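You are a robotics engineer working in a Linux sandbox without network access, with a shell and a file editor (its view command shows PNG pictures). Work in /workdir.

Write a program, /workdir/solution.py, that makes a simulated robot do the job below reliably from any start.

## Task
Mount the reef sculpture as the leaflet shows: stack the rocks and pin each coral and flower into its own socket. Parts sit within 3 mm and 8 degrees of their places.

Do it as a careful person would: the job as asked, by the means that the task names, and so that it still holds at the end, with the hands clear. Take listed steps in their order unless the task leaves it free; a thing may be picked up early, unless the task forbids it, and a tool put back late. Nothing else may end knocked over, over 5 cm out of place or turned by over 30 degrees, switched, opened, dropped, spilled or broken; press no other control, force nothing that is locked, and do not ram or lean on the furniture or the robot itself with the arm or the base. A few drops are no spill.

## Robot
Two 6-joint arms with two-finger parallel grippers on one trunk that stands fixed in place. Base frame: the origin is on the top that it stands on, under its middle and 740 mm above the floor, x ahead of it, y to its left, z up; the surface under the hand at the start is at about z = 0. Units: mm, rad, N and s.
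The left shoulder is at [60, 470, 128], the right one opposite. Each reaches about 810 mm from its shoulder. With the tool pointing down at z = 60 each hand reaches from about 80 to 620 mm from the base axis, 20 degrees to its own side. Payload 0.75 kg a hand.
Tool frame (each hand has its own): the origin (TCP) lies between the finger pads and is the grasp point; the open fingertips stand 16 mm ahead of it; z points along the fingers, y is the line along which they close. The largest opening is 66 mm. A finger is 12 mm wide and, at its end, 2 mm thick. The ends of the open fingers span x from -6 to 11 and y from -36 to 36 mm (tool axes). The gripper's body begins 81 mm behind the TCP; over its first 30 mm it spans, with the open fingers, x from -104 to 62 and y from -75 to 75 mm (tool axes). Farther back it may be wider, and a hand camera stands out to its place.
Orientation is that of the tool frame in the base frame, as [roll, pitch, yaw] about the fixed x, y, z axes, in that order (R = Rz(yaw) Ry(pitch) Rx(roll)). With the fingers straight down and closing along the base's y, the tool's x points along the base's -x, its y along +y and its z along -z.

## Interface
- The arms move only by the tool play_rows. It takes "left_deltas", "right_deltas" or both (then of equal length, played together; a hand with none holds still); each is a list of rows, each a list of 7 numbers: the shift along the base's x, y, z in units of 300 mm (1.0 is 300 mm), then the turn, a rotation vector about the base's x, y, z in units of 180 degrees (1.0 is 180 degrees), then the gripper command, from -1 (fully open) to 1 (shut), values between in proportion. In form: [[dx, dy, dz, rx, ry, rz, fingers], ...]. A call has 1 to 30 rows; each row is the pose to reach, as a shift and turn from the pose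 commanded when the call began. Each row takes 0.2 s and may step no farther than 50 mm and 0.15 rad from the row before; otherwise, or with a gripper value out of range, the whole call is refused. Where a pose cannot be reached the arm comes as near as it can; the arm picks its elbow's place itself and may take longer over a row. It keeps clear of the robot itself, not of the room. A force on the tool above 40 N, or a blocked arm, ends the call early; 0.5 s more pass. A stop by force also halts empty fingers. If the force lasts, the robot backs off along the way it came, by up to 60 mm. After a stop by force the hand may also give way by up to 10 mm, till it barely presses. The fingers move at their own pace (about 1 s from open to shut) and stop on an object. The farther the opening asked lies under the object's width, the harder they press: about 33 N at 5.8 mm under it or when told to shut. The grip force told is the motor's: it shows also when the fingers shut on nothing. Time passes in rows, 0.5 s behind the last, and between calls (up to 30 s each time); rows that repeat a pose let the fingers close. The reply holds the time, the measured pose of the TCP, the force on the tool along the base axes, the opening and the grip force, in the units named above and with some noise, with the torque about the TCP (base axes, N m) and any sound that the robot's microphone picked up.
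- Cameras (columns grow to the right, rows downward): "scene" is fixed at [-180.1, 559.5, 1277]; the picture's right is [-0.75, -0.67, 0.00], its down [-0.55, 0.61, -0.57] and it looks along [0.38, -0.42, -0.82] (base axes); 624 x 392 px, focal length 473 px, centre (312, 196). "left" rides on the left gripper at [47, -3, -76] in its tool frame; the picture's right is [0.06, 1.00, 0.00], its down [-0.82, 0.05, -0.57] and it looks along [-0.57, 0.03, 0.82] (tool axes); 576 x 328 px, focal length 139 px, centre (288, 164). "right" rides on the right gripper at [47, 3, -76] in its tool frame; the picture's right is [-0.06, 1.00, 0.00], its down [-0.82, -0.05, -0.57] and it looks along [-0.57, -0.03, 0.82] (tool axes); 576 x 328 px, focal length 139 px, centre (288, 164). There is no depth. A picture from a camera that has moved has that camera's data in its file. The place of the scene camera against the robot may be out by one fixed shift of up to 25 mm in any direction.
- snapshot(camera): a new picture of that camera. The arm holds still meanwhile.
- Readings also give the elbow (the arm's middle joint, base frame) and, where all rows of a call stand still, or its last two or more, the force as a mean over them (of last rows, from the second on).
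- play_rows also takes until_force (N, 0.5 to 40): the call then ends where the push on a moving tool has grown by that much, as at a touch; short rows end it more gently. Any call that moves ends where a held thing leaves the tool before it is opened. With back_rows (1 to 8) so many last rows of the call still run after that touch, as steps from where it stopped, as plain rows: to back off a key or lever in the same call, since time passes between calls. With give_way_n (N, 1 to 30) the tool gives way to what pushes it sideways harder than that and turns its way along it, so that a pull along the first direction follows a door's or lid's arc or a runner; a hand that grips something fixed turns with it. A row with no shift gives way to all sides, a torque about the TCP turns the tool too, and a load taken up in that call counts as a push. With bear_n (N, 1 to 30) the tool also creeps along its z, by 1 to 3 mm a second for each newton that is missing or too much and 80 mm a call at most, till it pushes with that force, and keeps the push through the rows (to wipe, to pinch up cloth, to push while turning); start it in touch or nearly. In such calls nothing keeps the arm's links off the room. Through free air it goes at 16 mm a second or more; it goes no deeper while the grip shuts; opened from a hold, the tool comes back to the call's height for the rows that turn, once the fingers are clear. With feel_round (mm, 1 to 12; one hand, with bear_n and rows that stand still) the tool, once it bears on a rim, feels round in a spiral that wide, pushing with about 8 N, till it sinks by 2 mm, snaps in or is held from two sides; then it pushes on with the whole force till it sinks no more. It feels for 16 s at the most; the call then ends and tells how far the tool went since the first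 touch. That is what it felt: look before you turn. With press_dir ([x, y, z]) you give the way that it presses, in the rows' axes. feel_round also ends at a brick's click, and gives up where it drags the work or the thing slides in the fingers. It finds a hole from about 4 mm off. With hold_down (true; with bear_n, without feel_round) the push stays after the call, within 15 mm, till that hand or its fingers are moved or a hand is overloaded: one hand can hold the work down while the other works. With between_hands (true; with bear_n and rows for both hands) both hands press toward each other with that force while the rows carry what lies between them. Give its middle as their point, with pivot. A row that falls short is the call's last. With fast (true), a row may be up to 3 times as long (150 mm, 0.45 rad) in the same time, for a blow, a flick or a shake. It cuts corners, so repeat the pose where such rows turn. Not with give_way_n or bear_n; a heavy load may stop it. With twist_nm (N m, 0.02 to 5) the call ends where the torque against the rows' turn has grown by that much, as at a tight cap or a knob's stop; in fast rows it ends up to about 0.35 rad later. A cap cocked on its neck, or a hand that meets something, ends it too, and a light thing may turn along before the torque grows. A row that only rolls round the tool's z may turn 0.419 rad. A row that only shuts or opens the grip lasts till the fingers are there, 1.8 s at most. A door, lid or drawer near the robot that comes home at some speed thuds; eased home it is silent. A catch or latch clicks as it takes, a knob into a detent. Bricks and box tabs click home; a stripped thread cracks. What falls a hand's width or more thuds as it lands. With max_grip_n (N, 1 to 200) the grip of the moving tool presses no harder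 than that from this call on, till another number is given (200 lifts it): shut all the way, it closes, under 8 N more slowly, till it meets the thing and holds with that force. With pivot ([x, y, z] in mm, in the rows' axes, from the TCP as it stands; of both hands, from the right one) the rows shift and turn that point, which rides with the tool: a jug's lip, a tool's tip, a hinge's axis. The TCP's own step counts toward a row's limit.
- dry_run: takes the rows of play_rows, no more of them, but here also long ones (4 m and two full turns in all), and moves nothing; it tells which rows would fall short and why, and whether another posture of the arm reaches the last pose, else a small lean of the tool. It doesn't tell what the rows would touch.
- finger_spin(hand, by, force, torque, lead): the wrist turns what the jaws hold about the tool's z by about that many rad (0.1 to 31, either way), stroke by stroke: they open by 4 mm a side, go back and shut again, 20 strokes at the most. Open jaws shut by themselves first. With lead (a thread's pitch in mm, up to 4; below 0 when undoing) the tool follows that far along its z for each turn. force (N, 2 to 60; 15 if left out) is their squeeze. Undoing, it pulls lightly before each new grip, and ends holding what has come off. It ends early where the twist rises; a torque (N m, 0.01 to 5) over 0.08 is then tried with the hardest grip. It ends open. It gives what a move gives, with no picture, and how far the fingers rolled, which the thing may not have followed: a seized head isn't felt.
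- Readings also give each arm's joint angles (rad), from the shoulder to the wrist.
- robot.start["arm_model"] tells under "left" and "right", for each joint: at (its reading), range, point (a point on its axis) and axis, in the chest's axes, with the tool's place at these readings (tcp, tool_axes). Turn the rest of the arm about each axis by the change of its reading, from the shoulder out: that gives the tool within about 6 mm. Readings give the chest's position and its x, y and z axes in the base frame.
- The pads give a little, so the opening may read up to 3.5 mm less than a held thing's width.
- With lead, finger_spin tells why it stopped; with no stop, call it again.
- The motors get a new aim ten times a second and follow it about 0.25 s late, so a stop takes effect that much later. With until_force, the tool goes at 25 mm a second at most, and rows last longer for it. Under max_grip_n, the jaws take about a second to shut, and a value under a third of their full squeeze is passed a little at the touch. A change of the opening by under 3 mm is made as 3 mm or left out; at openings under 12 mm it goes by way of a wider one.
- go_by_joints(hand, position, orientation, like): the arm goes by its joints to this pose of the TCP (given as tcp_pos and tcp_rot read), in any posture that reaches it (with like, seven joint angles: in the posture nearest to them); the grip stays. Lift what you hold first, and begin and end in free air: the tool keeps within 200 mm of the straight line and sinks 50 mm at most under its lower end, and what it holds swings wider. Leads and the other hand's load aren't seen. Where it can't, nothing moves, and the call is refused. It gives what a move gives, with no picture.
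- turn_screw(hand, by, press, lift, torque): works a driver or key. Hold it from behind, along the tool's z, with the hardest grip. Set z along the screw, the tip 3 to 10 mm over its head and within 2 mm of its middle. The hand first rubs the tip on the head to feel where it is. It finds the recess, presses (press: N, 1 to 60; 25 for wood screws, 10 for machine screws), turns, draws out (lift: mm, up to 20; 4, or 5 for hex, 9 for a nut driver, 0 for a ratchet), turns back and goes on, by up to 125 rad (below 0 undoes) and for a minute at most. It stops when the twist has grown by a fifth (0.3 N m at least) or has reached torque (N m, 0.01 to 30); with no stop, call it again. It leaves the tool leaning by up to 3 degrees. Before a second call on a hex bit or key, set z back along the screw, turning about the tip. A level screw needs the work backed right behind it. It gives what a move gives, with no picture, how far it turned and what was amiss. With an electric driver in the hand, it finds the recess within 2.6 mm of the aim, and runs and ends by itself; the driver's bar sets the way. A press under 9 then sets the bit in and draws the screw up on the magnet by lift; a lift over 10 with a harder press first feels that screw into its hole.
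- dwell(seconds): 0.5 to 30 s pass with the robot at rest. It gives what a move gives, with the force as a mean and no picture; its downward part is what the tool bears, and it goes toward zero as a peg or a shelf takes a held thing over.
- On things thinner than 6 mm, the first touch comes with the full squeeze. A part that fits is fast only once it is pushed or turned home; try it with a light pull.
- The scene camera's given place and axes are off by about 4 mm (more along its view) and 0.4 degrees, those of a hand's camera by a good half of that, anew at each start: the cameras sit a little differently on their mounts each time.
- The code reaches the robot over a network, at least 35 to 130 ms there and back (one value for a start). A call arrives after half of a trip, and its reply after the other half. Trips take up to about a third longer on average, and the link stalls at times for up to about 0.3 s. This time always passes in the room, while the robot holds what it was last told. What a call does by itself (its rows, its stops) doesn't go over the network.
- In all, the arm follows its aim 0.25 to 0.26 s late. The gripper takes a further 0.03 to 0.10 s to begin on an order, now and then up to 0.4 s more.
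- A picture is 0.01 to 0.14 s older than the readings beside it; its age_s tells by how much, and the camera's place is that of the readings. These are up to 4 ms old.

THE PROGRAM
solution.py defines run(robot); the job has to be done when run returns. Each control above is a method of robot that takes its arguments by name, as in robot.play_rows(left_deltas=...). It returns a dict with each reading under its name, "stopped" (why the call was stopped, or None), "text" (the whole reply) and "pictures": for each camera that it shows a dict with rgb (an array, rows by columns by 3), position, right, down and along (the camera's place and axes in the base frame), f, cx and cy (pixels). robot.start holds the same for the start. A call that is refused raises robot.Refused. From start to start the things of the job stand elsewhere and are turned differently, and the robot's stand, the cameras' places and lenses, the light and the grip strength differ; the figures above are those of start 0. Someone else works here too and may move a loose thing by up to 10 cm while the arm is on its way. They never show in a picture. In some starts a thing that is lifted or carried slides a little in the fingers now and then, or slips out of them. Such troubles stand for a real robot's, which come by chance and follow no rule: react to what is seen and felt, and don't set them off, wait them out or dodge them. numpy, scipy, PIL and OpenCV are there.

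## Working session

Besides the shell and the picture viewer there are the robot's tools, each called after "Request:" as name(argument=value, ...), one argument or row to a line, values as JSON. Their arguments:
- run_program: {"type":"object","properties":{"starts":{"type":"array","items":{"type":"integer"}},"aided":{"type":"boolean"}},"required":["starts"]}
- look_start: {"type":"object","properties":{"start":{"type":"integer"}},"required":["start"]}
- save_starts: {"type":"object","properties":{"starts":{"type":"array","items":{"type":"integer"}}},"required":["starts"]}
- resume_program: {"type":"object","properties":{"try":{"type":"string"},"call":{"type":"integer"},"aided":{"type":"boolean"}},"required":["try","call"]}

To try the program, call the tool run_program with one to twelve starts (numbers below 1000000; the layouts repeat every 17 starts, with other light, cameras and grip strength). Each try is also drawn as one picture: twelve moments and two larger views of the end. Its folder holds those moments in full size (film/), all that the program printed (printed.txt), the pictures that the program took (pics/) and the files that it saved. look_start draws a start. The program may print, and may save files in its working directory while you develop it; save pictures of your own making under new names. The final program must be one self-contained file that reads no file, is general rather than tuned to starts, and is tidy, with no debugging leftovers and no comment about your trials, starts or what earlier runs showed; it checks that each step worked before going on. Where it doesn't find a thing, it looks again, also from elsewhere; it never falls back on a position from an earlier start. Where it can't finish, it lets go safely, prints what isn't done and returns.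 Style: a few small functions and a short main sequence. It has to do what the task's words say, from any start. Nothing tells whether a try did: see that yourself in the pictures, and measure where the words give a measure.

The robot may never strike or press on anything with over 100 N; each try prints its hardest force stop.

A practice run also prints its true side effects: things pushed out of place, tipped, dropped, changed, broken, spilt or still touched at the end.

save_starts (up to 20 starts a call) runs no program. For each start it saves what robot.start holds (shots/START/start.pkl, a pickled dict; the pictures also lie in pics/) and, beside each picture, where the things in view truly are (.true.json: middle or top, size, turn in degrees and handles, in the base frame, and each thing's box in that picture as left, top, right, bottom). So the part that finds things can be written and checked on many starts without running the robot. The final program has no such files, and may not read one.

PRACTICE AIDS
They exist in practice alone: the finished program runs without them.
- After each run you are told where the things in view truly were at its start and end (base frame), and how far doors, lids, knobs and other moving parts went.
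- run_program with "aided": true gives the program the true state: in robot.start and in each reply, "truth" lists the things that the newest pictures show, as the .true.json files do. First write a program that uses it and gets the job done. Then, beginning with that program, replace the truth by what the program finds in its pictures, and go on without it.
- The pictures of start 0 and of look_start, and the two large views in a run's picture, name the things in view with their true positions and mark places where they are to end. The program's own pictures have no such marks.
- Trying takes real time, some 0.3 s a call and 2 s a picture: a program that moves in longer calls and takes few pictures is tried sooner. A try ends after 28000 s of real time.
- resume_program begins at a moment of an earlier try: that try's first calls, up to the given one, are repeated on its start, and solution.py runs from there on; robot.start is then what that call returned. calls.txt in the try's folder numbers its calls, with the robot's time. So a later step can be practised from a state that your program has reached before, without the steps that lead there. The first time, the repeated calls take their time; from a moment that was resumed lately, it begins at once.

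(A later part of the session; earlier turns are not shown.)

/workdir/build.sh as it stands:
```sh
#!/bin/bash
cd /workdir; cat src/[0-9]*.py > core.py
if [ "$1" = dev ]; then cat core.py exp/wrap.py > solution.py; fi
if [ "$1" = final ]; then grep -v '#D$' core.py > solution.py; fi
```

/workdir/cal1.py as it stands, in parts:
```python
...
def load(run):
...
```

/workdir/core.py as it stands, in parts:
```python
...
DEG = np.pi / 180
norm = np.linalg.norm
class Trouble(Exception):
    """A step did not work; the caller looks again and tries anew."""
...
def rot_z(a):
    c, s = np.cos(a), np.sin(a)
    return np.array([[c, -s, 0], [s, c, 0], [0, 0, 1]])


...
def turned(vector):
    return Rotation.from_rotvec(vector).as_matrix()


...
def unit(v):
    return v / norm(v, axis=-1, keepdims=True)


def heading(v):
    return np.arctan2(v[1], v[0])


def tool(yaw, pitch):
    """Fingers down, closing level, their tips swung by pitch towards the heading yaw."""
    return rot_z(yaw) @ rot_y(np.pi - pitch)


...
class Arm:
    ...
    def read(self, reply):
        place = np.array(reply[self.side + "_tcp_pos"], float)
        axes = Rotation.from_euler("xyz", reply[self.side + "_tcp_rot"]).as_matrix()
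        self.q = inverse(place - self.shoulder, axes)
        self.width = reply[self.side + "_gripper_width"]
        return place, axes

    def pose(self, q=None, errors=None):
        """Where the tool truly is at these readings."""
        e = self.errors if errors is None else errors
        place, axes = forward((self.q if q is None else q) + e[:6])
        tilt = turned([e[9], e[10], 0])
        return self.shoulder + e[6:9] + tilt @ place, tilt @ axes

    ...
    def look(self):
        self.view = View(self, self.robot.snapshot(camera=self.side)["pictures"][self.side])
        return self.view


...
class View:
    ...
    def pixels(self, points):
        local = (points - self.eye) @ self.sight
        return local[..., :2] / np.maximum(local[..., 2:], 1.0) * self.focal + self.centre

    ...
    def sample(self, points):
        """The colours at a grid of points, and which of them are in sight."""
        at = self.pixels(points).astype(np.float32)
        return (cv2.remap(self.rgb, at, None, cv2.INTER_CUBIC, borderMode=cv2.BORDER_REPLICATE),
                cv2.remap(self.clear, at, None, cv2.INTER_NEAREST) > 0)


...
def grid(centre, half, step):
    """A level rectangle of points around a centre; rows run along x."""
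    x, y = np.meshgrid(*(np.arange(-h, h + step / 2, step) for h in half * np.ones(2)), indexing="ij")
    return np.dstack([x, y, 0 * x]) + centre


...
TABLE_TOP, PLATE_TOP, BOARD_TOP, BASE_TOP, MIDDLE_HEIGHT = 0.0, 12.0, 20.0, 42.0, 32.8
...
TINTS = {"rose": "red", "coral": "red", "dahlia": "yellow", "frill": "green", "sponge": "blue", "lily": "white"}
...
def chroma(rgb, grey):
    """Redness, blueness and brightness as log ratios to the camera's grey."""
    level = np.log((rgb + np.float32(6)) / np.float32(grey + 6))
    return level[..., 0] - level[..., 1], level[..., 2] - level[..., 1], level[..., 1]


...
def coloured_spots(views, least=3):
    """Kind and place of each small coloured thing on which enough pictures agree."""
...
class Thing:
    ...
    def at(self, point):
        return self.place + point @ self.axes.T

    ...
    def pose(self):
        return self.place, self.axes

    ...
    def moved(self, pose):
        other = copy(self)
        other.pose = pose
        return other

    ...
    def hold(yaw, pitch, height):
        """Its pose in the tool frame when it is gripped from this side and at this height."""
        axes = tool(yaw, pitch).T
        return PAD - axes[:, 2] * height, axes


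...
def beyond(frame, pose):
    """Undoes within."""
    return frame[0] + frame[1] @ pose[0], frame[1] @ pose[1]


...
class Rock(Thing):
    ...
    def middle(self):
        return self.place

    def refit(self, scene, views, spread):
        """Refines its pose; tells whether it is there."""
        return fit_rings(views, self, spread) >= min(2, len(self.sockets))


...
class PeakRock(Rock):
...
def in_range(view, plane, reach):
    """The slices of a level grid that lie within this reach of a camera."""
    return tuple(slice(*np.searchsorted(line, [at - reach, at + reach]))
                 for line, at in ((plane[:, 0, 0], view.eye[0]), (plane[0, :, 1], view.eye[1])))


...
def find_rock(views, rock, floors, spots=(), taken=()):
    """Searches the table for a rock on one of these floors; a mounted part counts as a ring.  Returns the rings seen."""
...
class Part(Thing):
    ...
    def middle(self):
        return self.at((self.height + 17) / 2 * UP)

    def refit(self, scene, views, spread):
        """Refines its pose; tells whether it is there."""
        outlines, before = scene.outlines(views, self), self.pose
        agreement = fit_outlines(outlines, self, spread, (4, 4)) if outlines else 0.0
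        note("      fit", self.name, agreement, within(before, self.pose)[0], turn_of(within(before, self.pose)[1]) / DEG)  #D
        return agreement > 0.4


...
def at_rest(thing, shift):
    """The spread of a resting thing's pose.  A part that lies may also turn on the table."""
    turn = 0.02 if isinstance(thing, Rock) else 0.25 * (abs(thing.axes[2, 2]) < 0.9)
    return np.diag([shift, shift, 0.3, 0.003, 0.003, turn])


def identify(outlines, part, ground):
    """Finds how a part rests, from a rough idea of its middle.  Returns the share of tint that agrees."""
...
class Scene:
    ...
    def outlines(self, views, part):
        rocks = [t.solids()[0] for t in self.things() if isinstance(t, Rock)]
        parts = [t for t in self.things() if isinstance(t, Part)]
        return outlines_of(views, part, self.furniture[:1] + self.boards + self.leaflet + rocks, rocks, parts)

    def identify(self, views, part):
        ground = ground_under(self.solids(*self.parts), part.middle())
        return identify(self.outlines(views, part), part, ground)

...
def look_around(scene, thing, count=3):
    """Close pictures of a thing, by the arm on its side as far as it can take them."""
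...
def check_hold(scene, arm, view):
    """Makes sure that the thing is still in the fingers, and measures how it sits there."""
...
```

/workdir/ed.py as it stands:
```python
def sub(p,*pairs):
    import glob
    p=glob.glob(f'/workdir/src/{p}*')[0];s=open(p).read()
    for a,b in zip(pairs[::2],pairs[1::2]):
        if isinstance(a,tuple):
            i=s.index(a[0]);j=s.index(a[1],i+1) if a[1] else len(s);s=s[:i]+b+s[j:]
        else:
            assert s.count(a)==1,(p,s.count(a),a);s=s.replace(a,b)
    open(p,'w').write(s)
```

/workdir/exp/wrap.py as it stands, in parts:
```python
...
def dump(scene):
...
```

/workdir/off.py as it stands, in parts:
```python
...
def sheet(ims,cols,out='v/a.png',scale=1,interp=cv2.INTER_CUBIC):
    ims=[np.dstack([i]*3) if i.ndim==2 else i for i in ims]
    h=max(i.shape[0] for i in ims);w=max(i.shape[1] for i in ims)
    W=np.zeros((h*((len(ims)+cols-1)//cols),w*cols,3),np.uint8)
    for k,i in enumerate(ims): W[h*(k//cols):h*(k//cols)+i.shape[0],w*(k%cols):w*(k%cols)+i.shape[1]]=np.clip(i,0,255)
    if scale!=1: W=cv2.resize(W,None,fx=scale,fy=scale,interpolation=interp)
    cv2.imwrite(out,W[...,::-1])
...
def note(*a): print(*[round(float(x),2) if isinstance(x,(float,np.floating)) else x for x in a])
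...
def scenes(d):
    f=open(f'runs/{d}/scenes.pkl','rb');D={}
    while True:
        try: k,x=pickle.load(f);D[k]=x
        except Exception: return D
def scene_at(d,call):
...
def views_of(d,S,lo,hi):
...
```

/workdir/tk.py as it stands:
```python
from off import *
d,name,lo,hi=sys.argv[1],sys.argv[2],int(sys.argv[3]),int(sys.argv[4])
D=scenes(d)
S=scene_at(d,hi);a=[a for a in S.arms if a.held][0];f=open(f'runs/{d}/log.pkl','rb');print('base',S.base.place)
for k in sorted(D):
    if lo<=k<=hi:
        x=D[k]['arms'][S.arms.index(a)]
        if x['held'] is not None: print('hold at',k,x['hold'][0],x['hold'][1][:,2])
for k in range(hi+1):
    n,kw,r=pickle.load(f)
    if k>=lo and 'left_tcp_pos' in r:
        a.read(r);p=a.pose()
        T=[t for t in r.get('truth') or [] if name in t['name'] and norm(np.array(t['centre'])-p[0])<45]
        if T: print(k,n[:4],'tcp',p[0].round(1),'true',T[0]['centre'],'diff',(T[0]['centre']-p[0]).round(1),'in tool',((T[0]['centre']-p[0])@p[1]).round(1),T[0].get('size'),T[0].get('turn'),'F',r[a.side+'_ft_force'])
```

View /workdir/v/a.png

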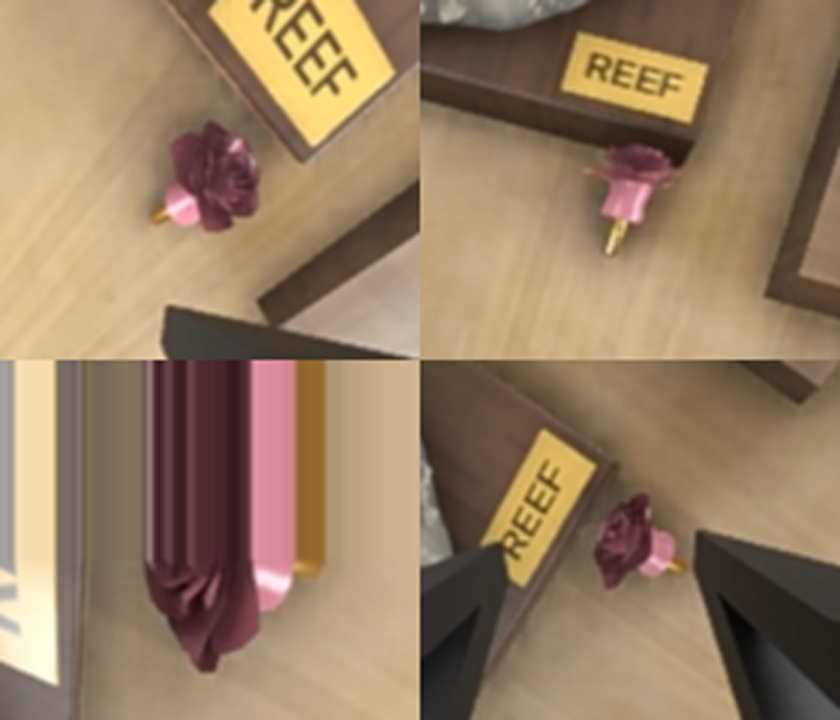

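```bash
cd /workdir && export OMP_NUM_THREADS=1 OPENBLAS_NUM_THREADS=1 && grep -a -B1 'hold not seen' runs/02[1234]_start*/out.txt | grep -a fit | grep -av lily | cut -c1-80; python3 - <<'E'
from off import *
d='024_start42'
S=scene_at(d,500);V=views_of(d,S,476,575);ks=sorted(V);print(ks)
ims=[]
for k in [477,479,481,483,494,496,500,505,509,516,520,525]:
    k=min(ks,key=lambda j:abs(j-k));v=V[k]
    c=v.pixels(np.array([213,-100,16.]) if k<490 else v.tool[0]+v.tool[1]@[5,0,20]);ims.append(cv2.getRectSubPix(v.rgb,(100,90),(float(c[0]),float(c[1]))))
sheet(ims,4,scale=3)
E
python3 tk.py 024_start42 dahlia 489 516 | cut -c1-150
```

```text
runs/021_start1/out.txt-[816 1169s]       fit frill 0.0 [0. 0. 0.] [0. 0. 0.]
runs/021_start1/out.txt-[820 1173s]       fit frill 0.0 [0. 0. 0.] [0. 0. 0.]
runs/021_start3/out.txt-[866 1310s]       fit rose 0.0 [0. 0. 0.] [0. 0. 0.]
runs/022_start20/out.txt-[656 1020s]       fit rose 0.0 [0. 0. 0.] [0. 0. 0.]
runs/022_start20/out.txt-[660 1024s]       fit rose 0.0 [0. 0. 0.] [0. 0. 0.]
runs/022_start22/out.txt-[224 343s]       fit rose 0.0 [0. 0. 0.] [0. 0. 0.]
runs/022_start22/out.txt-[228 347s]       fit rose 0.0 [0. 0. 0.] [0. 0. 0.]
runs/022_start30/out.txt-[372 595s]       fit dahlia 0.0 [0. 0. 0.] [0. 0. 0.]
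runs/022_start30/out.txt-[376 600s]       fit dahlia 0.0 [0. 0. 0.] [0. 0. 0.]
runs/022_start31/out.txt-[367 550s]       fit dahlia 0.0 [0. 0. 0.] [0. 0. 0.]
runs/022_start31/out.txt-[371 554s]       fit dahlia 0.0 [0. 0. 0.] [0. 0. 0.]
runs/023_start40/out.txt-[474 694s]       fit dahlia 0.0 [0. 0. 0.] [0. 0. 0.]
runs/023_start40/out.txt-[478 698s]       fit dahlia 0.0 [0. 0. 0.] [0. 0. 0.]
runs/023_start41/out.txt-[393 595s]       fit dahlia 0.0 [0. 0. 0.] [0. 0. 0.]
runs/023_start50/out.txt-[225 342s]       fit rose 0.0 [0. 0. 0.] [0. 0. 0.]
runs/023_start50/out.txt-[228 344s]       fit rose 0.0 [0. 0. 0.] [0. 0. 0.]
runs/024_start49/out.txt-[627 974s]       fit rose 0.0 [0. 0. 0.] [0. 0. 0.]
runs/024_start49/out.txt-[629 979s]       fit rose 0.0 [0. 0. 0.] [0. 0. 0.]
runs/024_start49/out.txt-[633 983s]       fit rose 0.0 [0. 0. 0.] [0. 0. 0.]
[477, 479, 481, 483, 494, 496, 500, 505, 509, 516, 520, 525, 529, 535, 539, 545, 549, 554, 558, 563, 567]
base [357.39  12.34  42.04]
hold at 494 [28.99  0.56 22.83] [-0.85 -0.01 -0.53]
489 play tcp [207.4 -86.1  21.9] true [203.0, -106.0, 16.0] diff [ -4.4 -19.9  -5.9] in tool [13.4  7.9 14.4] [34.0, 34.0, 38.0] None F [0.9, 1.3, 1.6
490 play tcp [207.3 -86.5  21.5] true [203.0, -106.0, 16.0] diff [ -4.3 -19.5  -5.5] in tool [13.3  7.7 13.9] [34.0, 34.0, 38.0] None F [1.0, 1.1, 0.7
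491 play tcp [206.9 -87.8  21.4] true [203.0, -107.0, 17.0] diff [ -3.9 -19.2  -4.4] in tool [13.6  7.2 12.8] [34.0, 34.0, 38.0] None F [0.3, -0.2, 0.
492 play tcp [206.2 -90.   31.6] true [202.0, -109.0, 27.0] diff [ -4.2 -19.   -4.6] in tool [13.2  7.5 13. ] [34.0, 34.0, 38.0] None F [0.4, -0.7, -3
493 play tcp [206.1 -89.5  52.4] true [202.0, -108.0, 48.0] diff [ -4.1 -18.5  -4.4] in tool [12.8  7.3 12.7] [34.0, 34.0, 38.0] None F [0.4, 0.3, -2.
495 play tcp [ 358.7 -100.4  118.8] true [352.0, -98.0, 100.0] diff [ -6.7   2.4 -18.8] in tool [14.5  7.1 12. ] [34.0, 34.0, 38.0] None F [0.0, 1.2, 
497 play tcp [ 358.  -102.1  106. ] true [351.0, -100.0, 87.0] diff [ -7.    2.1 -19. ] in tool [14.9  7.2 11.9] [34.0, 34.0, 38.0] None F [1.2, 0.6, 
498 play tcp [ 358.1 -102.6  100.4] true [351.0, -101.0, 81.0] diff [ -7.1   1.6 -19.4] in tool [15.5  7.3 11.7] [34.0, 34.0, 38.0] None F [2.0, 0.3, 
499 play tcp [ 359.2 -102.9   94.5] true [352.0, -101.0, 75.0] diff [ -7.2   1.9 -19.5] in tool [15.4  7.3 11.9] [34.0, 34.0, 38.0] None F [-0.6, -0.6
501 play tcp [ 359.2 -102.2   88.9] true [352.0, -100.0, 70.0] diff [ -7.2   2.2 -18.9] in tool [14.7  7.6 11.8] [34.0, 34.0, 38.0] None F [1.2, 0.8, 
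502 play tcp [ 358.9 -102.1   83.1] true [352.0, -100.0, 64.0] diff [ -6.9   2.1 -19.1] in tool [15.   7.2 11.8] [34.0, 34.0, 38.0] None F [0.7, 0.7, 
503 play tcp [ 357.8 -101.2   77.6] true [351.0, -99.0, 59.0] diff [ -6.8   2.2 -18.6] in tool [14.7  7.1 11.5] [34.0, 34.0, 38.0] None F [-3.0, -3.8,
504 play tcp [357.4 -99.8  77. ] true [351.0, -98.0, 59.0] diff [ -6.4   1.8 -18. ] in tool [14.4  6.8 10.7] [34.0, 34.0, 38.0] None F [-3.7, -4.4, 11
506 play tcp [ 357.8 -100.8  103.2] true [351.0, -100.0, 85.0] diff [ -6.8   0.8 -18.2] in tool [14.9  7.2 10.1] [34.0, 34.0, 38.0] None F [-0.2, -0.6
507 play tcp [ 358.5 -100.5   98.7] true [352.0, -99.0, 80.0] diff [ -6.5   1.5 -18.7] in tool [15.  7. 11.] [34.0, 34.0, 38.0] None F [-1.3, -0.3, 2.
508 play tcp [359.2 -99.9  92.7] true [352.0, -99.0, 74.0] diff [ -7.2   0.9 -18.7] in tool [15.3  7.5 10.5] [34.0, 34.0, 38.0] None F [0.4, -0.3, 2.6
510 play tcp [359.7 -98.5  85.8] true [353.0, -97.0, 67.0] diff [ -6.7   1.5 -18.8] in tool [15.2  7.  11. ] [34.0, 34.0, 38.0] None F [0.9, -0.2, 2.8
511 play tcp [359.2 -99.1  79.4] true [352.0, -97.0, 61.0] diff [ -7.2   2.1 -18.4] in tool [14.6  7.5 11.3] [34.0, 34.0, 38.0] None F [0.7, 0.3, 1.6]
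512 play tcp [358.4 -96.9  77.7] true [351.0, -96.0, 60.0] diff [ -7.4   0.9 -17.7] in tool [14.7  7.6  9.6] [34.0, 34.0, 38.0] None F [-3.2, -3.9, 11
513 play tcp [357.6 -97.1  71.2] true [350.0, -97.0, 54.0] diff [ -7.6   0.1 -17.2] in tool [14.7  7.9  8.8] [34.0, 34.0, 38.0] None F [-3.4, -4.5, 10
514 play tcp [357.6 -97.1  71.2] true [350.0, -97.0, 54.0] diff [ -7.6   0.1 -17.2] in tool [14.6  7.9  8.8] [34.0, 34.0, 38.0] None F [-6.0, -7.5, 11
515 play tcp [357.6 -97.   71. ] true [350.0, -97.0, 54.0] diff [ -7.6   0.  -17. ] in tool [14.6  7.9  8.5] [34.0, 34.0, 38.0] None F [-7.0, -9.6, 17
```

View /workdir/v/a.png

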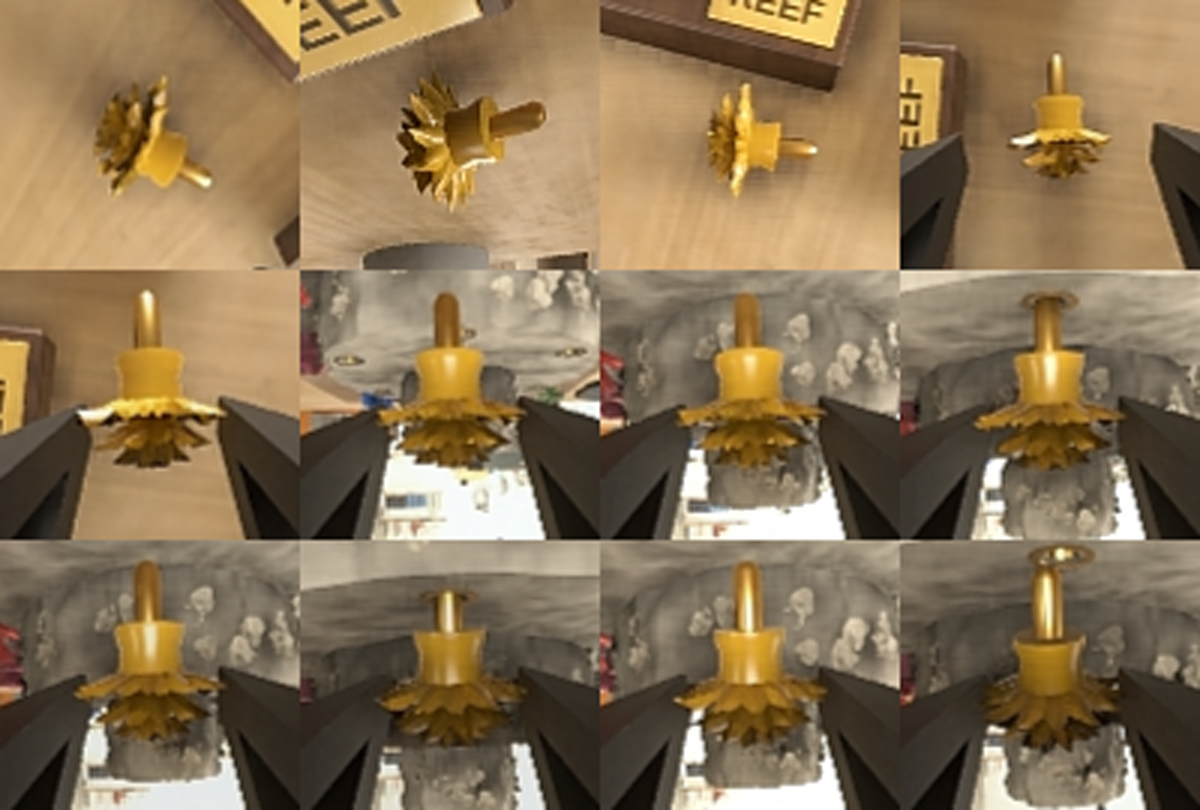

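```bash
cd /workdir && export OMP_NUM_THREADS=1 OPENBLAS_NUM_THREADS=1 && python3 - <<'E'
from ed import sub
sub('40','''if view.sample(grid(part.middle(), 8, 4))[1].all() and all''','''if view.sample(grid(part.middle(), 8, 4))[1].mean() > 0.7 and all''')
E
./build.sh dev; cat > h1.py <<'E'
from off import *
for d,c in [('021_start1',816),('021_start3',866),('022_start20',656),('022_start22',224),('022_start30',372),('022_start31',367),('023_start40',474),('023_start41',393),('023_start50',225),('024_start49',627),('024_start49',629),('024_start49',633)]:
    D=scenes(d);k=max(k for k in D if k<=c)
    S=scene_at(d,c)
    A=[a for a in S.arms if a.held]
    if not A: print(d,c,'none');continue
    a=A[0];v=views_of(d,S,c,c)[c];a.width=v.width
    if getattr(a,'first_hold',None) is None: a.first_hold=a.hold
    p=a.held.moved(beyond(v.tool,a.first_hold))
    print(d,c,a.width,'clear',v.sample(grid(p.middle(),8,4))[1].mean(),'lean',np.degrees(np.arctan2(-a.hold[1][0,2],-a.hold[1][2,2])).round())
    check_hold(S,a,v)
E
python3 h1.py; grep -ah -B1 ' hold \[' runs/02[34]_start*/out.txt | grep -a ' fit ' | python3 -c "
import sys,numpy as np,collections
D=collections.defaultdict(list)
for l in sys.stdin:
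    w=l.split();D[w[3]].append(float(w[4]))
for k,v in D.items(): print(k,len(v),np.percentile(v,[0,1,5,50]).round(2))
"; grep -ah -B1 'hold not seen' runs/02[34]_start*/out.txt | grep -a ' fit lily' | awk '{print $5}' | tr '\n' ' '
```

```text
021_start1 816 31.7 clear 0.96 lean -15.0
      fit frill 0.94 [-0.2  -0.05 -0.03] [-0.02  0.2  -0.  ]
      hold [-0.09 -0.19 -0.03] [0.02 0.2  0.01] 31.7
021_start3 866 31.5 clear 1.0 lean -14.0
      fit rose 0.94 [-0.08 -0.32  0.5 ] [-0.03  0.61 -0.  ]
      hold [-0.14  0.3   0.49] [0.03 0.61 0.01] 31.5
022_start20 656 31.5 clear 0.96 lean 34.0
      fit rose 0.74 [ 0.77 -1.04 -0.38] [-0.58 -1.1  -0.01]
      hold [ 1.29 -0.07 -0.37] [ 0.48 -1.1  -0.32] 31.5
022_start22 224 31.5 clear 0.96 lean 36.0
      fit rose 0.85 [ 0.46  0.03 -0.28] [-0.41 -0.79  0.  ]
      hold [-0.33 -0.32 -0.28] [ 0.33 -0.79 -0.25] 31.5
022_start30 372 31.5 clear 0.96 lean 30.0
      fit dahlia 0.93 [ 0.92 -0.02 -0.57] [-0.01 -0.8  -0.  ]
      hold [ 0.48  0.78 -0.56] [ 0.01 -0.8  -0.01] 31.5
022_start31 367 32.1 clear 0.96 lean 31.0
      fit dahlia 0.75 [ 0.4  -0.13 -0.71] [ 0.16 -1.21  0.  ]
      hold [ 0.15 -0.39 -0.71] [-0.13 -1.21  0.09] 32.1
023_start40 474 32.0 clear 0.96 lean 30.0
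      fit dahlia 0.83 [ 0.24 -0.25  0.12] [ 0.34 -0.82 -0.  ]
      hold [-0.04 -0.35  0.13] [-0.29 -0.82  0.17] 32.0
023_start41 393 31.5 clear 0.96 lean 50.0
      fit dahlia 0.82 [-0.38  0.03 -0.67] [ 0.2  -0.46 -0.  ]
      hold [0.36 0.56 0.39] [-0.13 -0.46  0.16] 31.5
023_start50 225 31.5 clear 0.96 lean 23.0
      fit rose 0.89 [ 0.21 -0.36 -0.96] [0.09 0.25 0.  ]
      hold [-0.43  0.13 -0.95] [-0.09  0.25  0.03] 31.5
024_start49 627 26.5 clear 0.92 lean 36.0
      fit rose 0.62 [ 3.77 -1.19 -0.49] [-0.43 -1.18 -0.07]
      hold [ 0.44  2.24 -3.26] [ 0.39 -1.18 -0.19] 26.5
024_start49 629 26.5 clear 0.92 lean 36.0
      fit rose 0.83 [ 2.91 -0.72  0.39] [ 0.18 -2.69  0.04]
      hold [2.88 0.83 0.4 ] [-0.17 -2.69  0.1 ] 26.5
      fit rose 0.84 [ 2.54 -0.39 -0.83] [ 0.32 -2.59  0.04]
      hold [ 2.42  0.96 -0.7 ] [-0.28 -2.59  0.17] 26.5
      fit rose 0.85 [ 2.03  0.14 -0.91] [ 0.58 -2.09  0.05]
      hold [ 1.75  1.19 -0.71] [-0.51 -2.08  0.29] 26.5
024_start49 633 26.5 clear 0.92 lean 36.0
      fit rose 0.84 [ 2.8 -0.9  0.1] [-0.01 -2.81  0.01]
      hold [2.88 0.61 0.08] [-0.   -2.81  0.  ] 26.5
      fit rose 0.84 [ 2.46 -0.4  -0.84] [ 0.28 -2.71  0.02]
      hold [ 2.37  0.89 -0.73] [-0.25 -2.71  0.16] 26.5
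      fit rose 0.85 [ 2.08  0.09 -0.9 ] [ 0.48 -2.45  0.03]
      hold [ 1.82  1.16 -0.7 ] [-0.43 -2.45  0.25] 26.5
rose 333 [0.6  0.64 0.69 0.86]
frill 245 [0.61 0.62 0.76 0.91]
coral 236 [0.57 0.62 0.66 0.77]
sponge 233 [0.68 0.73 0.79 0.87]
dahlia 241 [0.67 0.7  0.77 0.88]
lily 77 [0.4  0.41 0.44 0.81]
0.0 0.0 0.0 0.32 0.21 0.37 0.05 0.06 0.07 0.0 0.13 0.08 0.08 0.0 0.11 0.0 0.0 0.0 0.0 0.0 0.0 0.0 0.0 
```

```bash
cd /workdir && export OMP_NUM_THREADS=1 OPENBLAS_NUM_THREADS=1 && cat > h2.py <<'E'
import glob,re,collections,numpy as np
D=collections.defaultdict(list)
for f in sorted(glob.glob('runs/02[1234]_start*/out.txt')):
    name=None;first=False
    for l in open(f,errors='ignore'):
        m=re.search(r'\] grip (\w+)',l)
        if m: name=m[1];first=True
        if first and ' hold [' in l:
            D[name].append((float(l.split()[-1]),f[5:-8],l.split()[0]));first=False
for k,v in D.items():
    v.sort();print(k,len(v),np.percentile([x[0] for x in v],[0,1,5,50,95,99,100]).round(1),v[:3],v[-2:])
E
python3 h2.py; grep -ah 'examined' runs/02[1234]_start*/out.txt | wc -l; grep -a -B1 'examined' runs/02[1234]_start*/out.txt | grep -a '\[(' | python3 -c "
import sys,re,numpy as np,collections
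D=collections.defaultdict(list)
for l in sys.stdin:
    m=re.search(r'(\w+) \[\((?:np.float64\()?([\d.]+)',l);D[m[1]].append(float(m[2]))
for k,v in D.items(): print(k,len(v),np.percentile(v,[0,1,5,10,25,50]).round(2))
"
```

```text
middle 37 [25.3 25.3 25.3 25.4 25.6 25.6 25.6] [(25.3, '021_start3', '[119'), (25.3, '021_start8', '[119'), (25.3, '022_start22', '[119')] [(25.6, '023_start34', '[118'), (25.6, '023_start46', '[119')]
peak 48 [53.  53.  53.  53.2 53.5 53.6 53.6] [(53.0, '021_start13', '[156'), (53.0, '021_start4', '[155'), (53.0, '022_start30', '[159')] [(53.5, '024_start65', '[160'), (53.6, '023_start34', '[158')]
rose 228 [31.5 31.5 31.5 32.1 32.5 32.7 33. ] [(31.5, '021_start12', '[724'), (31.5, '021_start16', '[226'), (31.5, '021_start3', '[716')] [(32.9, '024_start55', '[642'), (33.0, '021_start3', '[230')]
frill 147 [31.5 31.5 31.5 32.  32.5 32.7 32.9] [(31.5, '021_start12', '[836'), (31.5, '021_start16', '[262'), (31.5, '021_start16', '[430')] [(32.7, '024_start48', '[938'), (32.9, '021_start5', '[525')]
coral 150 [31.5 31.5 31.5 31.9 32.5 32.6 32.6] [(31.5, '021_start12', '[652'), (31.5, '021_start14', '[784'), (31.5, '021_start14', '[810')] [(32.6, '022_start25', '[298'), (32.6, '023_start44', '[577')]
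sponge 148 [31.4 31.4 31.5 32.2 32.5 32.6 32.8] [(31.4, '021_start10', '[543'), (31.4, '021_start10', '[568'), (31.5, '021_start12', '[768')] [(32.6, '023_start46', '[658'), (32.8, '024_start49', '[429')]
dahlia 157 [31.4 31.5 31.5 32.  32.5 32.6 32.6] [(31.4, '021_start10', '[603'), (31.4, '021_start10', '[629'), (31.5, '021_start16', '[399')] [(32.6, '023_start46', '[340'), (32.6, '024_start65', '[826')]
lily 48 [35.7 35.8 36.  36.5 37.1 37.7 37.8] [(35.7, '022_start24', '[856'), (35.9, '024_start49', '[1043'), (36.0, '022_start30', '[810')] [(37.5, '021_start5', '[1270'), (37.8, '022_start26', '[844')]
1007
rose 237 [0.   0.6  0.72 0.79 0.84 0.86]
coral 140 [0.   0.53 0.63 0.67 0.71 0.73]
sponge 148 [0.13 0.66 0.73 0.78 0.82 0.84]
dahlia 159 [0.   0.64 0.7  0.74 0.8  0.83]
frill 166 [0.01 0.07 0.71 0.74 0.79 0.84]
lily 50 [0.42 0.44 0.53 0.58 0.66 0.72]
```

```bash
cd /workdir && export OMP_NUM_THREADS=1 OPENBLAS_NUM_THREADS=1 && python3 - <<'E'
from ed import sub
sub('70','if abs(arm.width - thing.width) > 7:','if abs(arm.width - thing.width) > 3.5:',
('def examine(scene, thing):','# ---------------------------------------------------------------- handling things'),
'''def recognise(scene, part, views):
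    """Finds how a loose part rests, near where it was, and its neighbours too.  Tells whether it is there."""
    guess, part.rolled = part.middle(), False
    others = [other for other in scene.parts if other is not part]
    spots = [place for kind, place, _ in coloured_spots(views, 2) if TINTS[kind] == TINTS[part.name]
             and norm(place - guess) < min([110] + [norm(place - other.middle()) for other in others])]
    trials = []
    for middle in spots[:2] + [guess]:
        part.place = part.place + middle - part.middle()
        trials.append((scene.identify(views, part), part.pose))
        if trials[-1][0] > 0.6:
            break
    agreement, part.pose = max(trials, key=lambda trial: trial[0])
    for other in others:
        if not other.mounted and norm(other.middle() - part.middle()) < 70:
            before = other.pose
            if len(scene.outlines(views, other)) < 2 or scene.identify(views, other) < 0.4:
                other.pose = before
    return agreement > 0.4


def examine(scene, thing):
    """Measures from close by how a loose thing rests; once more if the pictures were aimed beside it."""
    for _ in range(2):
        aim, views = thing.middle(), look_around(scene, thing)
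        found = recognise(scene, thing, views) if isinstance(thing, Part) else thing.refit(scene, views, at_rest(thing, 3))
        note("examined", thing.name, found, thing.place, round(np.arccos(thing.axes[2, 2]) / DEG), round(heading(thing.axes[:, 2]) / DEG))  #D
        if not found:
            raise Trouble(f"the {thing.name} is not where it was")
        if norm(thing.middle() - aim) < 20:
            break
    return views


''')
E
./build.sh dev; cat > k1.py <<'E'
from off import *
import glob,core
from multiprocessing import Pool
core.note=lambda *a:0
def pattern(views,rock,steep=0.6):
    a=np.arange(180)*np.pi/90
    pts=rock.place+np.arange(8,30.0)[:,None,None]*np.c_[np.cos(a),np.sin(a),0*a]
    out=[]
    for v in views:
        d=v.eye-rock.place
        if unit(d)[2]>steep and norm(d)<300:
            rgb,seen=v.sample(pts)
            if seen.all(): out.append((norm(d),unit(d)[2],np.dstack(chroma(rgb,v.arm.grey))))
    return out
def one(d):
    D=scenes(d);c=min(D);S=scene_at(d,c);V=views_of(d,S,0,c)
    A=pattern(V.values(),S.peak)
    L=open(f'runs/{d}/out.txt',errors='ignore').read().split('\n')
    e=[l for l in L if 'examined peak' in l and 'True' in l][-1];k=int(e[1:].split()[0])
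    S2=scene_at(d,k);k0=max(j for j in D if j<=k);V2=views_of(d,S2,k0,k+2)
    S2.peak.refit(S2,list(V2.values()),at_rest(S2.peak,3))
    B=pattern(V2.values(),S2.peak)
    tr=lambda V:[t.get('turn') for v in V.values() for t in v.truth or [] if 'peak' in t['name']]
    return d,A,B,tr(V)[:1],tr(V2)[-1:],norm(S.peak.place-S2.peak.place)
if __name__=='__main__':
    ds=sorted(os.path.basename(p) for r in sys.argv[1:] for p in glob.glob(f'runs/{r}_start*'))
    R=Pool(4).map(one,ds);pickle.dump(R,open('v/k1.pkl','wb'))
    for d,A,B,t0,t1,mv in R: print(d,len(A),len(B),t0,t1,round(mv),end=' | ')
E
time python3 k1.py 022 023 024
```

```text
022_start17 4 4 [None] [None] 0 | 022_start19 3 4 [None] [None] 0 | 022_start20 3 3 [None] [None] 0 | 022_start21 4 3 [None] [None] 0 | 022_start22 4 3 [None] [None] 0 | 022_start24 3 4 [None] [None] 0 | 022_start25 3 3 [None] [None] 0 | 022_start26 4 4 [None] [None] 0 | 022_start27 4 4 [None] [None] 0 | 022_start30 4 3 [None] [None] 0 | 022_start31 3 4 [None] [None] 0 | 022_start32 4 3 [None] [None] 0 | 023_start34 4 3 [None] [None] 0 | 023_start35 4 3 [None] [None] 0 | 023_start37 3 3 [None] [None] 0 | 023_start39 4 3 [None] [None] 0 | 023_start40 4 4 [None] [None] 30 | 023_start41 4 4 [None] [None] 0 | 023_start43 3 4 [None] [None] 0 | 023_start44 4 4 [None] [None] 0 | 023_start45 3 4 [None] [None] 0 | 023_start46 3 4 [None] [None] 0 | 023_start47 4 3 [None] [None] 0 | 023_start50 4 3 [None] [None] 1 | 024_start36 3 3 [None] [None] 0 | 024_start38 4 3 [None] [None] 0 | 024_start42 3 3 [None] [None] 0 | 024_start48 4 3 [None] [None] 30 | 024_start49 4 3 [None] [None] 63 | 024_start53 3 4 [None] [None] 0 | 024_start55 4 3 [None] [None] 0 | 024_start56 4 3 [None] [None] 0 | 024_start59 3 4 [None] [None] 0 | 024_start60 4 4 [None] [None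] 0 | 024_start65 3 4 [None] [None] 0 | 024_start66 4 3 [None] [None] 0 | 
real	0m10.538s
user	0m18.412s
sys	0m1.368s
```

```bash
cd /workdir && export OMP_NUM_THREADS=1 OPENBLAS_NUM_THREADS=1 && cat > k2.py <<'E'
import pickle,numpy as np,cv2
R=pickle.load(open('v/k1.pkl','rb'))
def prep(X,r0,r1,sig):
    out=[]
    for d,s,m in X:
        m=np.float32(m[r0-8:r1-8,:,2]);w=np.hstack([m]*3)
        h=(w-cv2.GaussianBlur(w,(0,0),sigmaX=sig*3,sigmaY=sig))[:,180:360] if sig else m-m.mean(1,keepdims=True)
        out.append(h)
    return np.mean(out,0)
for r0,r1,sig in [(8,18,0),(8,20,0),(8,22,0),(8,26,0),(8,18,3),(8,22,3),(8,26,3),(8,30,3),(8,22,6)]:
    res=[];mv=[]
    for d,A,B,t0,t1,m in R:
        a,b=prep(A,r0,r1,sig),prep(B,r0,r1,sig)
        c=np.array([(np.roll(a,k,1)*b).sum() for k in range(-30,31)])/np.sqrt((a*a).sum()*(b*b).sum())
        (mv if m>5 else res).append(((c.argmax()-30)*2,round(c.max(),2)))
    print(r0,r1,sig,'still',np.percentile([abs(r[0]) for r in res],[50,90,100]),'corr',np.percentile([r[1] for r in res],[0,50]),[(int(a),float(b)) for a,b in mv])
E
python3 k2.py; grep -a -i 'peak' runs/023_start40/*.txt | grep -av out.txt | cut -c1-200 | head -4; ls runs/023_start40 | head -20
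```

```text
8 18 0 still [0. 0. 0.] corr [0.77999997 0.94      ] [(-8, 0.9700000286102295), (-4, 0.949999988079071), (-18, 0.8999999761581421)]
8 20 0 still [0. 0. 0.] corr [0.76999998 0.94      ] [(-8, 0.9700000286102295), (-4, 0.949999988079071), (-18, 0.8999999761581421)]
8 22 0 still [0. 0. 0.] corr [0.75       0.93000001] [(-8, 0.9599999785423279), (-2, 0.949999988079071), (-18, 0.8899999856948853)]
8 26 0 still [0. 0. 0.] corr [0.63999999 0.88      ] [(-8, 0.8600000143051147), (-2, 0.8399999737739563), (-16, 0.8700000047683716)]
8 18 3 still [0. 0. 0.] corr [0.79000002 0.89999998] [(-8, 0.9100000262260437), (-2, 0.8999999761581421), (-16, 0.9100000262260437)]
8 22 3 still [0. 0. 0.] corr [0.81999999 0.91000003] [(-8, 0.9200000166893005), (-2, 0.9100000262260437), (-16, 0.9100000262260437)]
8 26 3 still [0. 0. 0.] corr [0.63       0.89999998] [(-8, 0.8500000238418579), (-2, 0.8399999737739563), (-16, 0.8899999856948853)]
8 30 3 still [0. 0. 2.] corr [0.56       0.81999999] [(-8, 0.800000011920929), (-2, 0.7799999713897705), (-18, 0.8799999952316284)]
8 22 6 still [0. 0. 0.] corr [0.87       0.93000001] [(-8, 0.9300000071525574), (-2, 0.9300000071525574), (-18, 0.9300000071525574)]
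cal.npy
calls.txt
film
film.png
log.pkl
out.txt
pics
printed.txt
scenes.pkl
solution.py
```

```bash
cd /workdir && export OMP_NUM_THREADS=1 OPENBLAS_NUM_THREADS=1 && python3 - <<'E'
from ed import sub
sub('35',('class PeakRock(Rock):','def in_range('),'''class PeakRock(Rock):
    """Round; only the mottles on its top tell how it is turned."""
    name, half, height, width, grip, entry = "peak rock", (27, 27), 37.0, 54, -13.0, 18.0
    sockets = np.zeros((1, 3))
    mottles = None

    def orient(self, views):
        """Finds by how much it has turned since it was first seen."""
        turns = np.arange(0, 360, 2) * DEG
        circles = self.at(np.arange(8, 19)[:, None, None] * np.c_[np.cos(turns), np.sin(turns), 0 * turns])
        samples = [view.sample(circles) for view in views if unit(view.eye - self.place)[2] > 0.6]
        shades = [np.log(rgb[..., 1] + 6.0) for rgb, seen in samples if seen.all()]
        if shades:
            mottles = sum(shade - shade.mean(1, keepdims=True) for shade in shades)
            self.mottles = mottles if self.mottles is None else self.mottles
            likeness = [(np.roll(self.mottles, k, 1) * mottles).sum() for k in range(len(turns))]
            self.axes = self.axes @ rot_z(turns[np.argmax(likeness)])
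            note("peak turn", len(shades), turns[np.argmax(likeness)] / DEG)  #D


''')
sub('50','''                find_rock(views, rock, floors, taken=[below.at(s) for below in self.rocks[:k] for s in below.sockets])
''','''                find_rock(views, rock, floors, taken=[below.at(s) for below in self.rocks[:k] for s in below.sockets])
        if not self.peak.mounted:
            self.peak.orient(views)
''')
sub('70','view, before = arm.look(), seat.pose[0]\n','view = arm.look()\n    before = seat.pose[0]  #D\n')
sub('40','''        outlines, before = scene.outlines(views, self), self.pose
''','''        outlines = scene.outlines(views, self)
        before = self.pose  #D
''')
E
./build.sh dev; cat > k3.py <<'E'
from off import *
import glob,re
for p in sorted(glob.glob('runs/02[1234]_start*')):
    d=p[5:];ks=[int(l[1:].split()[0]) for l in open(p+'/out.txt',errors='ignore') if re.search(r'\] peak rock \[',l)]
    if len(ks)<2: continue
    S=scene_at(d,min(scenes(d)));print(d,ks)
    for k in ks:
        V=list(views_of(d,S,0,k).values())[-48:]
        old=core.note;core.note=lambda *a:0
        find_rock(V,S.peak,[BOARD_TOP,TABLE_TOP],taken=[r.at(s) for r in scene_at(d,k+8).rocks[:2] for s in r.sockets]);core.note=old;print(S.peak.place,end=' ');S.peak.orient(V)
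E
python3 k3.py
```

```text
021_start10 [100, 208, 316]
[244.72 185.34  57.47] peak turn 5 0.0
[244.85 185.3   56.92] peak turn 7 0.0
[244.93 185.37  56.8 ] peak turn 2 0.0
021_start6 [100, 259]
[246.26 184.37  57.24] peak turn 6 0.0
[244.99 185.31  57.19] peak turn 7 2.0
023_start40 [100, 247]
[247.14 185.52  56.96] peak turn 7 0.0
[275.95 176.17  56.87] peak turn 7 352.0
024_start48 [100, 249]
[247.03 182.92  57.  ] peak turn 7 0.0
[275.72 172.29  56.98] peak turn 8 358.0
024_start49 [100, 246]
[242.5  182.68  56.88] peak turn 5 0.0
[265.   241.59  56.82] peak turn 4 344.0
```

```bash
cd /workdir && ./build.sh final && python3 - <<'E'
import ast,re,collections,builtins
src=open('solution.py').read();T=ast.parse(src)
words=collections.Counter(re.findall(r'[A-Za-z_]\w*',src))
defs=[n.name for n in ast.walk(T) if isinstance(n,(ast.FunctionDef,ast.ClassDef))]+[t.id for n in T.body if isinstance(n,ast.Assign) for x in n.targets for t in ast.walk(x) if isinstance(t,ast.Name)]
print('once:',[d for d in defs if words[d]<2])
attrs=collections.Counter((n.attr,type(n.ctx).__name__) for n in ast.walk(T) if isinstance(n,ast.Attribute))
print('attr never read:',[a for a,c in attrs if c=='Store' and (a,'Load') not in attrs])
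for f in ast.walk(T):
    if isinstance(f,ast.FunctionDef):
        st={n.id for n in ast.walk(f) if isinstance(n,ast.Name) and isinstance(n.ctx,ast.Store)}|{a.arg for a in f.args.args};ld={n.id for n in ast.walk(f) if isinstance(n,ast.Name) and isinstance(n.ctx,ast.Load)}
        if st-ld-{'_','self'}: print('unused in',f.name,st-ld-{'_','self'})
allst={n.id for n in ast.walk(T) if isinstance(n,ast.Name) and isinstance(n.ctx,ast.Store)}|{a.arg for n in ast.walk(T) if isinstance(n,ast.arguments) for a in n.args+([n.vararg] if n.vararg else [])}|set(defs)|{a.asname or a.name for n in ast.walk(T) if isinstance(n,(ast.Import,ast.ImportFrom)) for a in n.names}|set(dir(builtins))
print('undefined:',{n.id for n in ast.walk(T) if isinstance(n,ast.Name)}-allst)
L=src.split('\n');print(len(L),'lines; longest',max(map(len,L)),sum(len(l)>120 for l in L))
print(sorted(((n.end_lineno-n.lineno+1,n.name) for n in ast.walk(T) if isinstance(n,ast.FunctionDef)),reverse=True)[:10])
for k,l in enumerate(L):
    if len(l)>120: print(k+1,len(l),l.strip()[:60])
E
grep -n 'note\|dump\|np.save\|open(\|#D\|print' solution.py; ./build.sh dev
```

```text
once: []
attr never read: []
unused in refit {'scene'}
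unused in locate_parts {'votes'}
undefined: {'refusal'}
1738 lines; longest 140 18
[(49, 'calibrate'), (32, 'set_in'), (29, 'route'), (28, 'read_leaflet'), (27, 'pick'), (27, 'coloured_spots'), (26, 'run'), (25, 'find_rock'), (23, 'play'), (22, 'fit_outlines')]
706 121 mean = sum(score[rim + i:i - rim, rim + j:j - rim] * float(s
741 121 """Searches the table for a rock on one of these floors; a m
800 130 column(self.at(PIN * UP), self.axes, 3, PIN)] + [column(self
894 127 TINTS[o.name] in (TINTS[part.name], "yellow") or norm(o.midd
906 123 pins = [brassy(view.sample(grid(socket + 3 * UP, 18, 1.2))[0
1057 121 self.furniture = [Solid([340, 0, TABLE_TOP], np.eye(3), (900
1069 127 return self.furniture + self.boards + self.leaflet + [s for 
1182 126 points.append(place + np.vstack([balls[:, :3] @ axes.T, -HAN
1194 127 ends = 3 * ramp(q[2], 0.85, 0.55) + 5 * ramp(q[2], 0.62, 0.4
1203 126 stations = {k: q for k, q in stations.items() if allowed(q) 
1325 122 picks = [(*plan_pick(scene, arm, thing, hold, thing.pose), a
1334 136 score, (_, (opening, pose), arm, hold) = best_of([min(a, pic
1388 123 tool((k / 2 * np.sin(1.7 * n) - yaw * arm.sign) * DEG, pitch
1389 137 free = n and allowed(shifted) and strain(shifted) < 3 and cl
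1453 123 found = recognise(scene, thing, views) if isinstance(thing, 
1494 140 if not thing.refit(scene, [view], np.minimum(at_rest(thing, 
1555 127 stations = [arm.joints(*over(arm, seat, turn, arm.held.entry
1652 121 """A seat and its thing.  Rocks first, then the sockets from
1612:    """Measures whether a thing sits in its seat, and notes it."""
1709:    print("Not mounted: " + ", ".join(missing) if missing else "The sculpture is mounted.")
```

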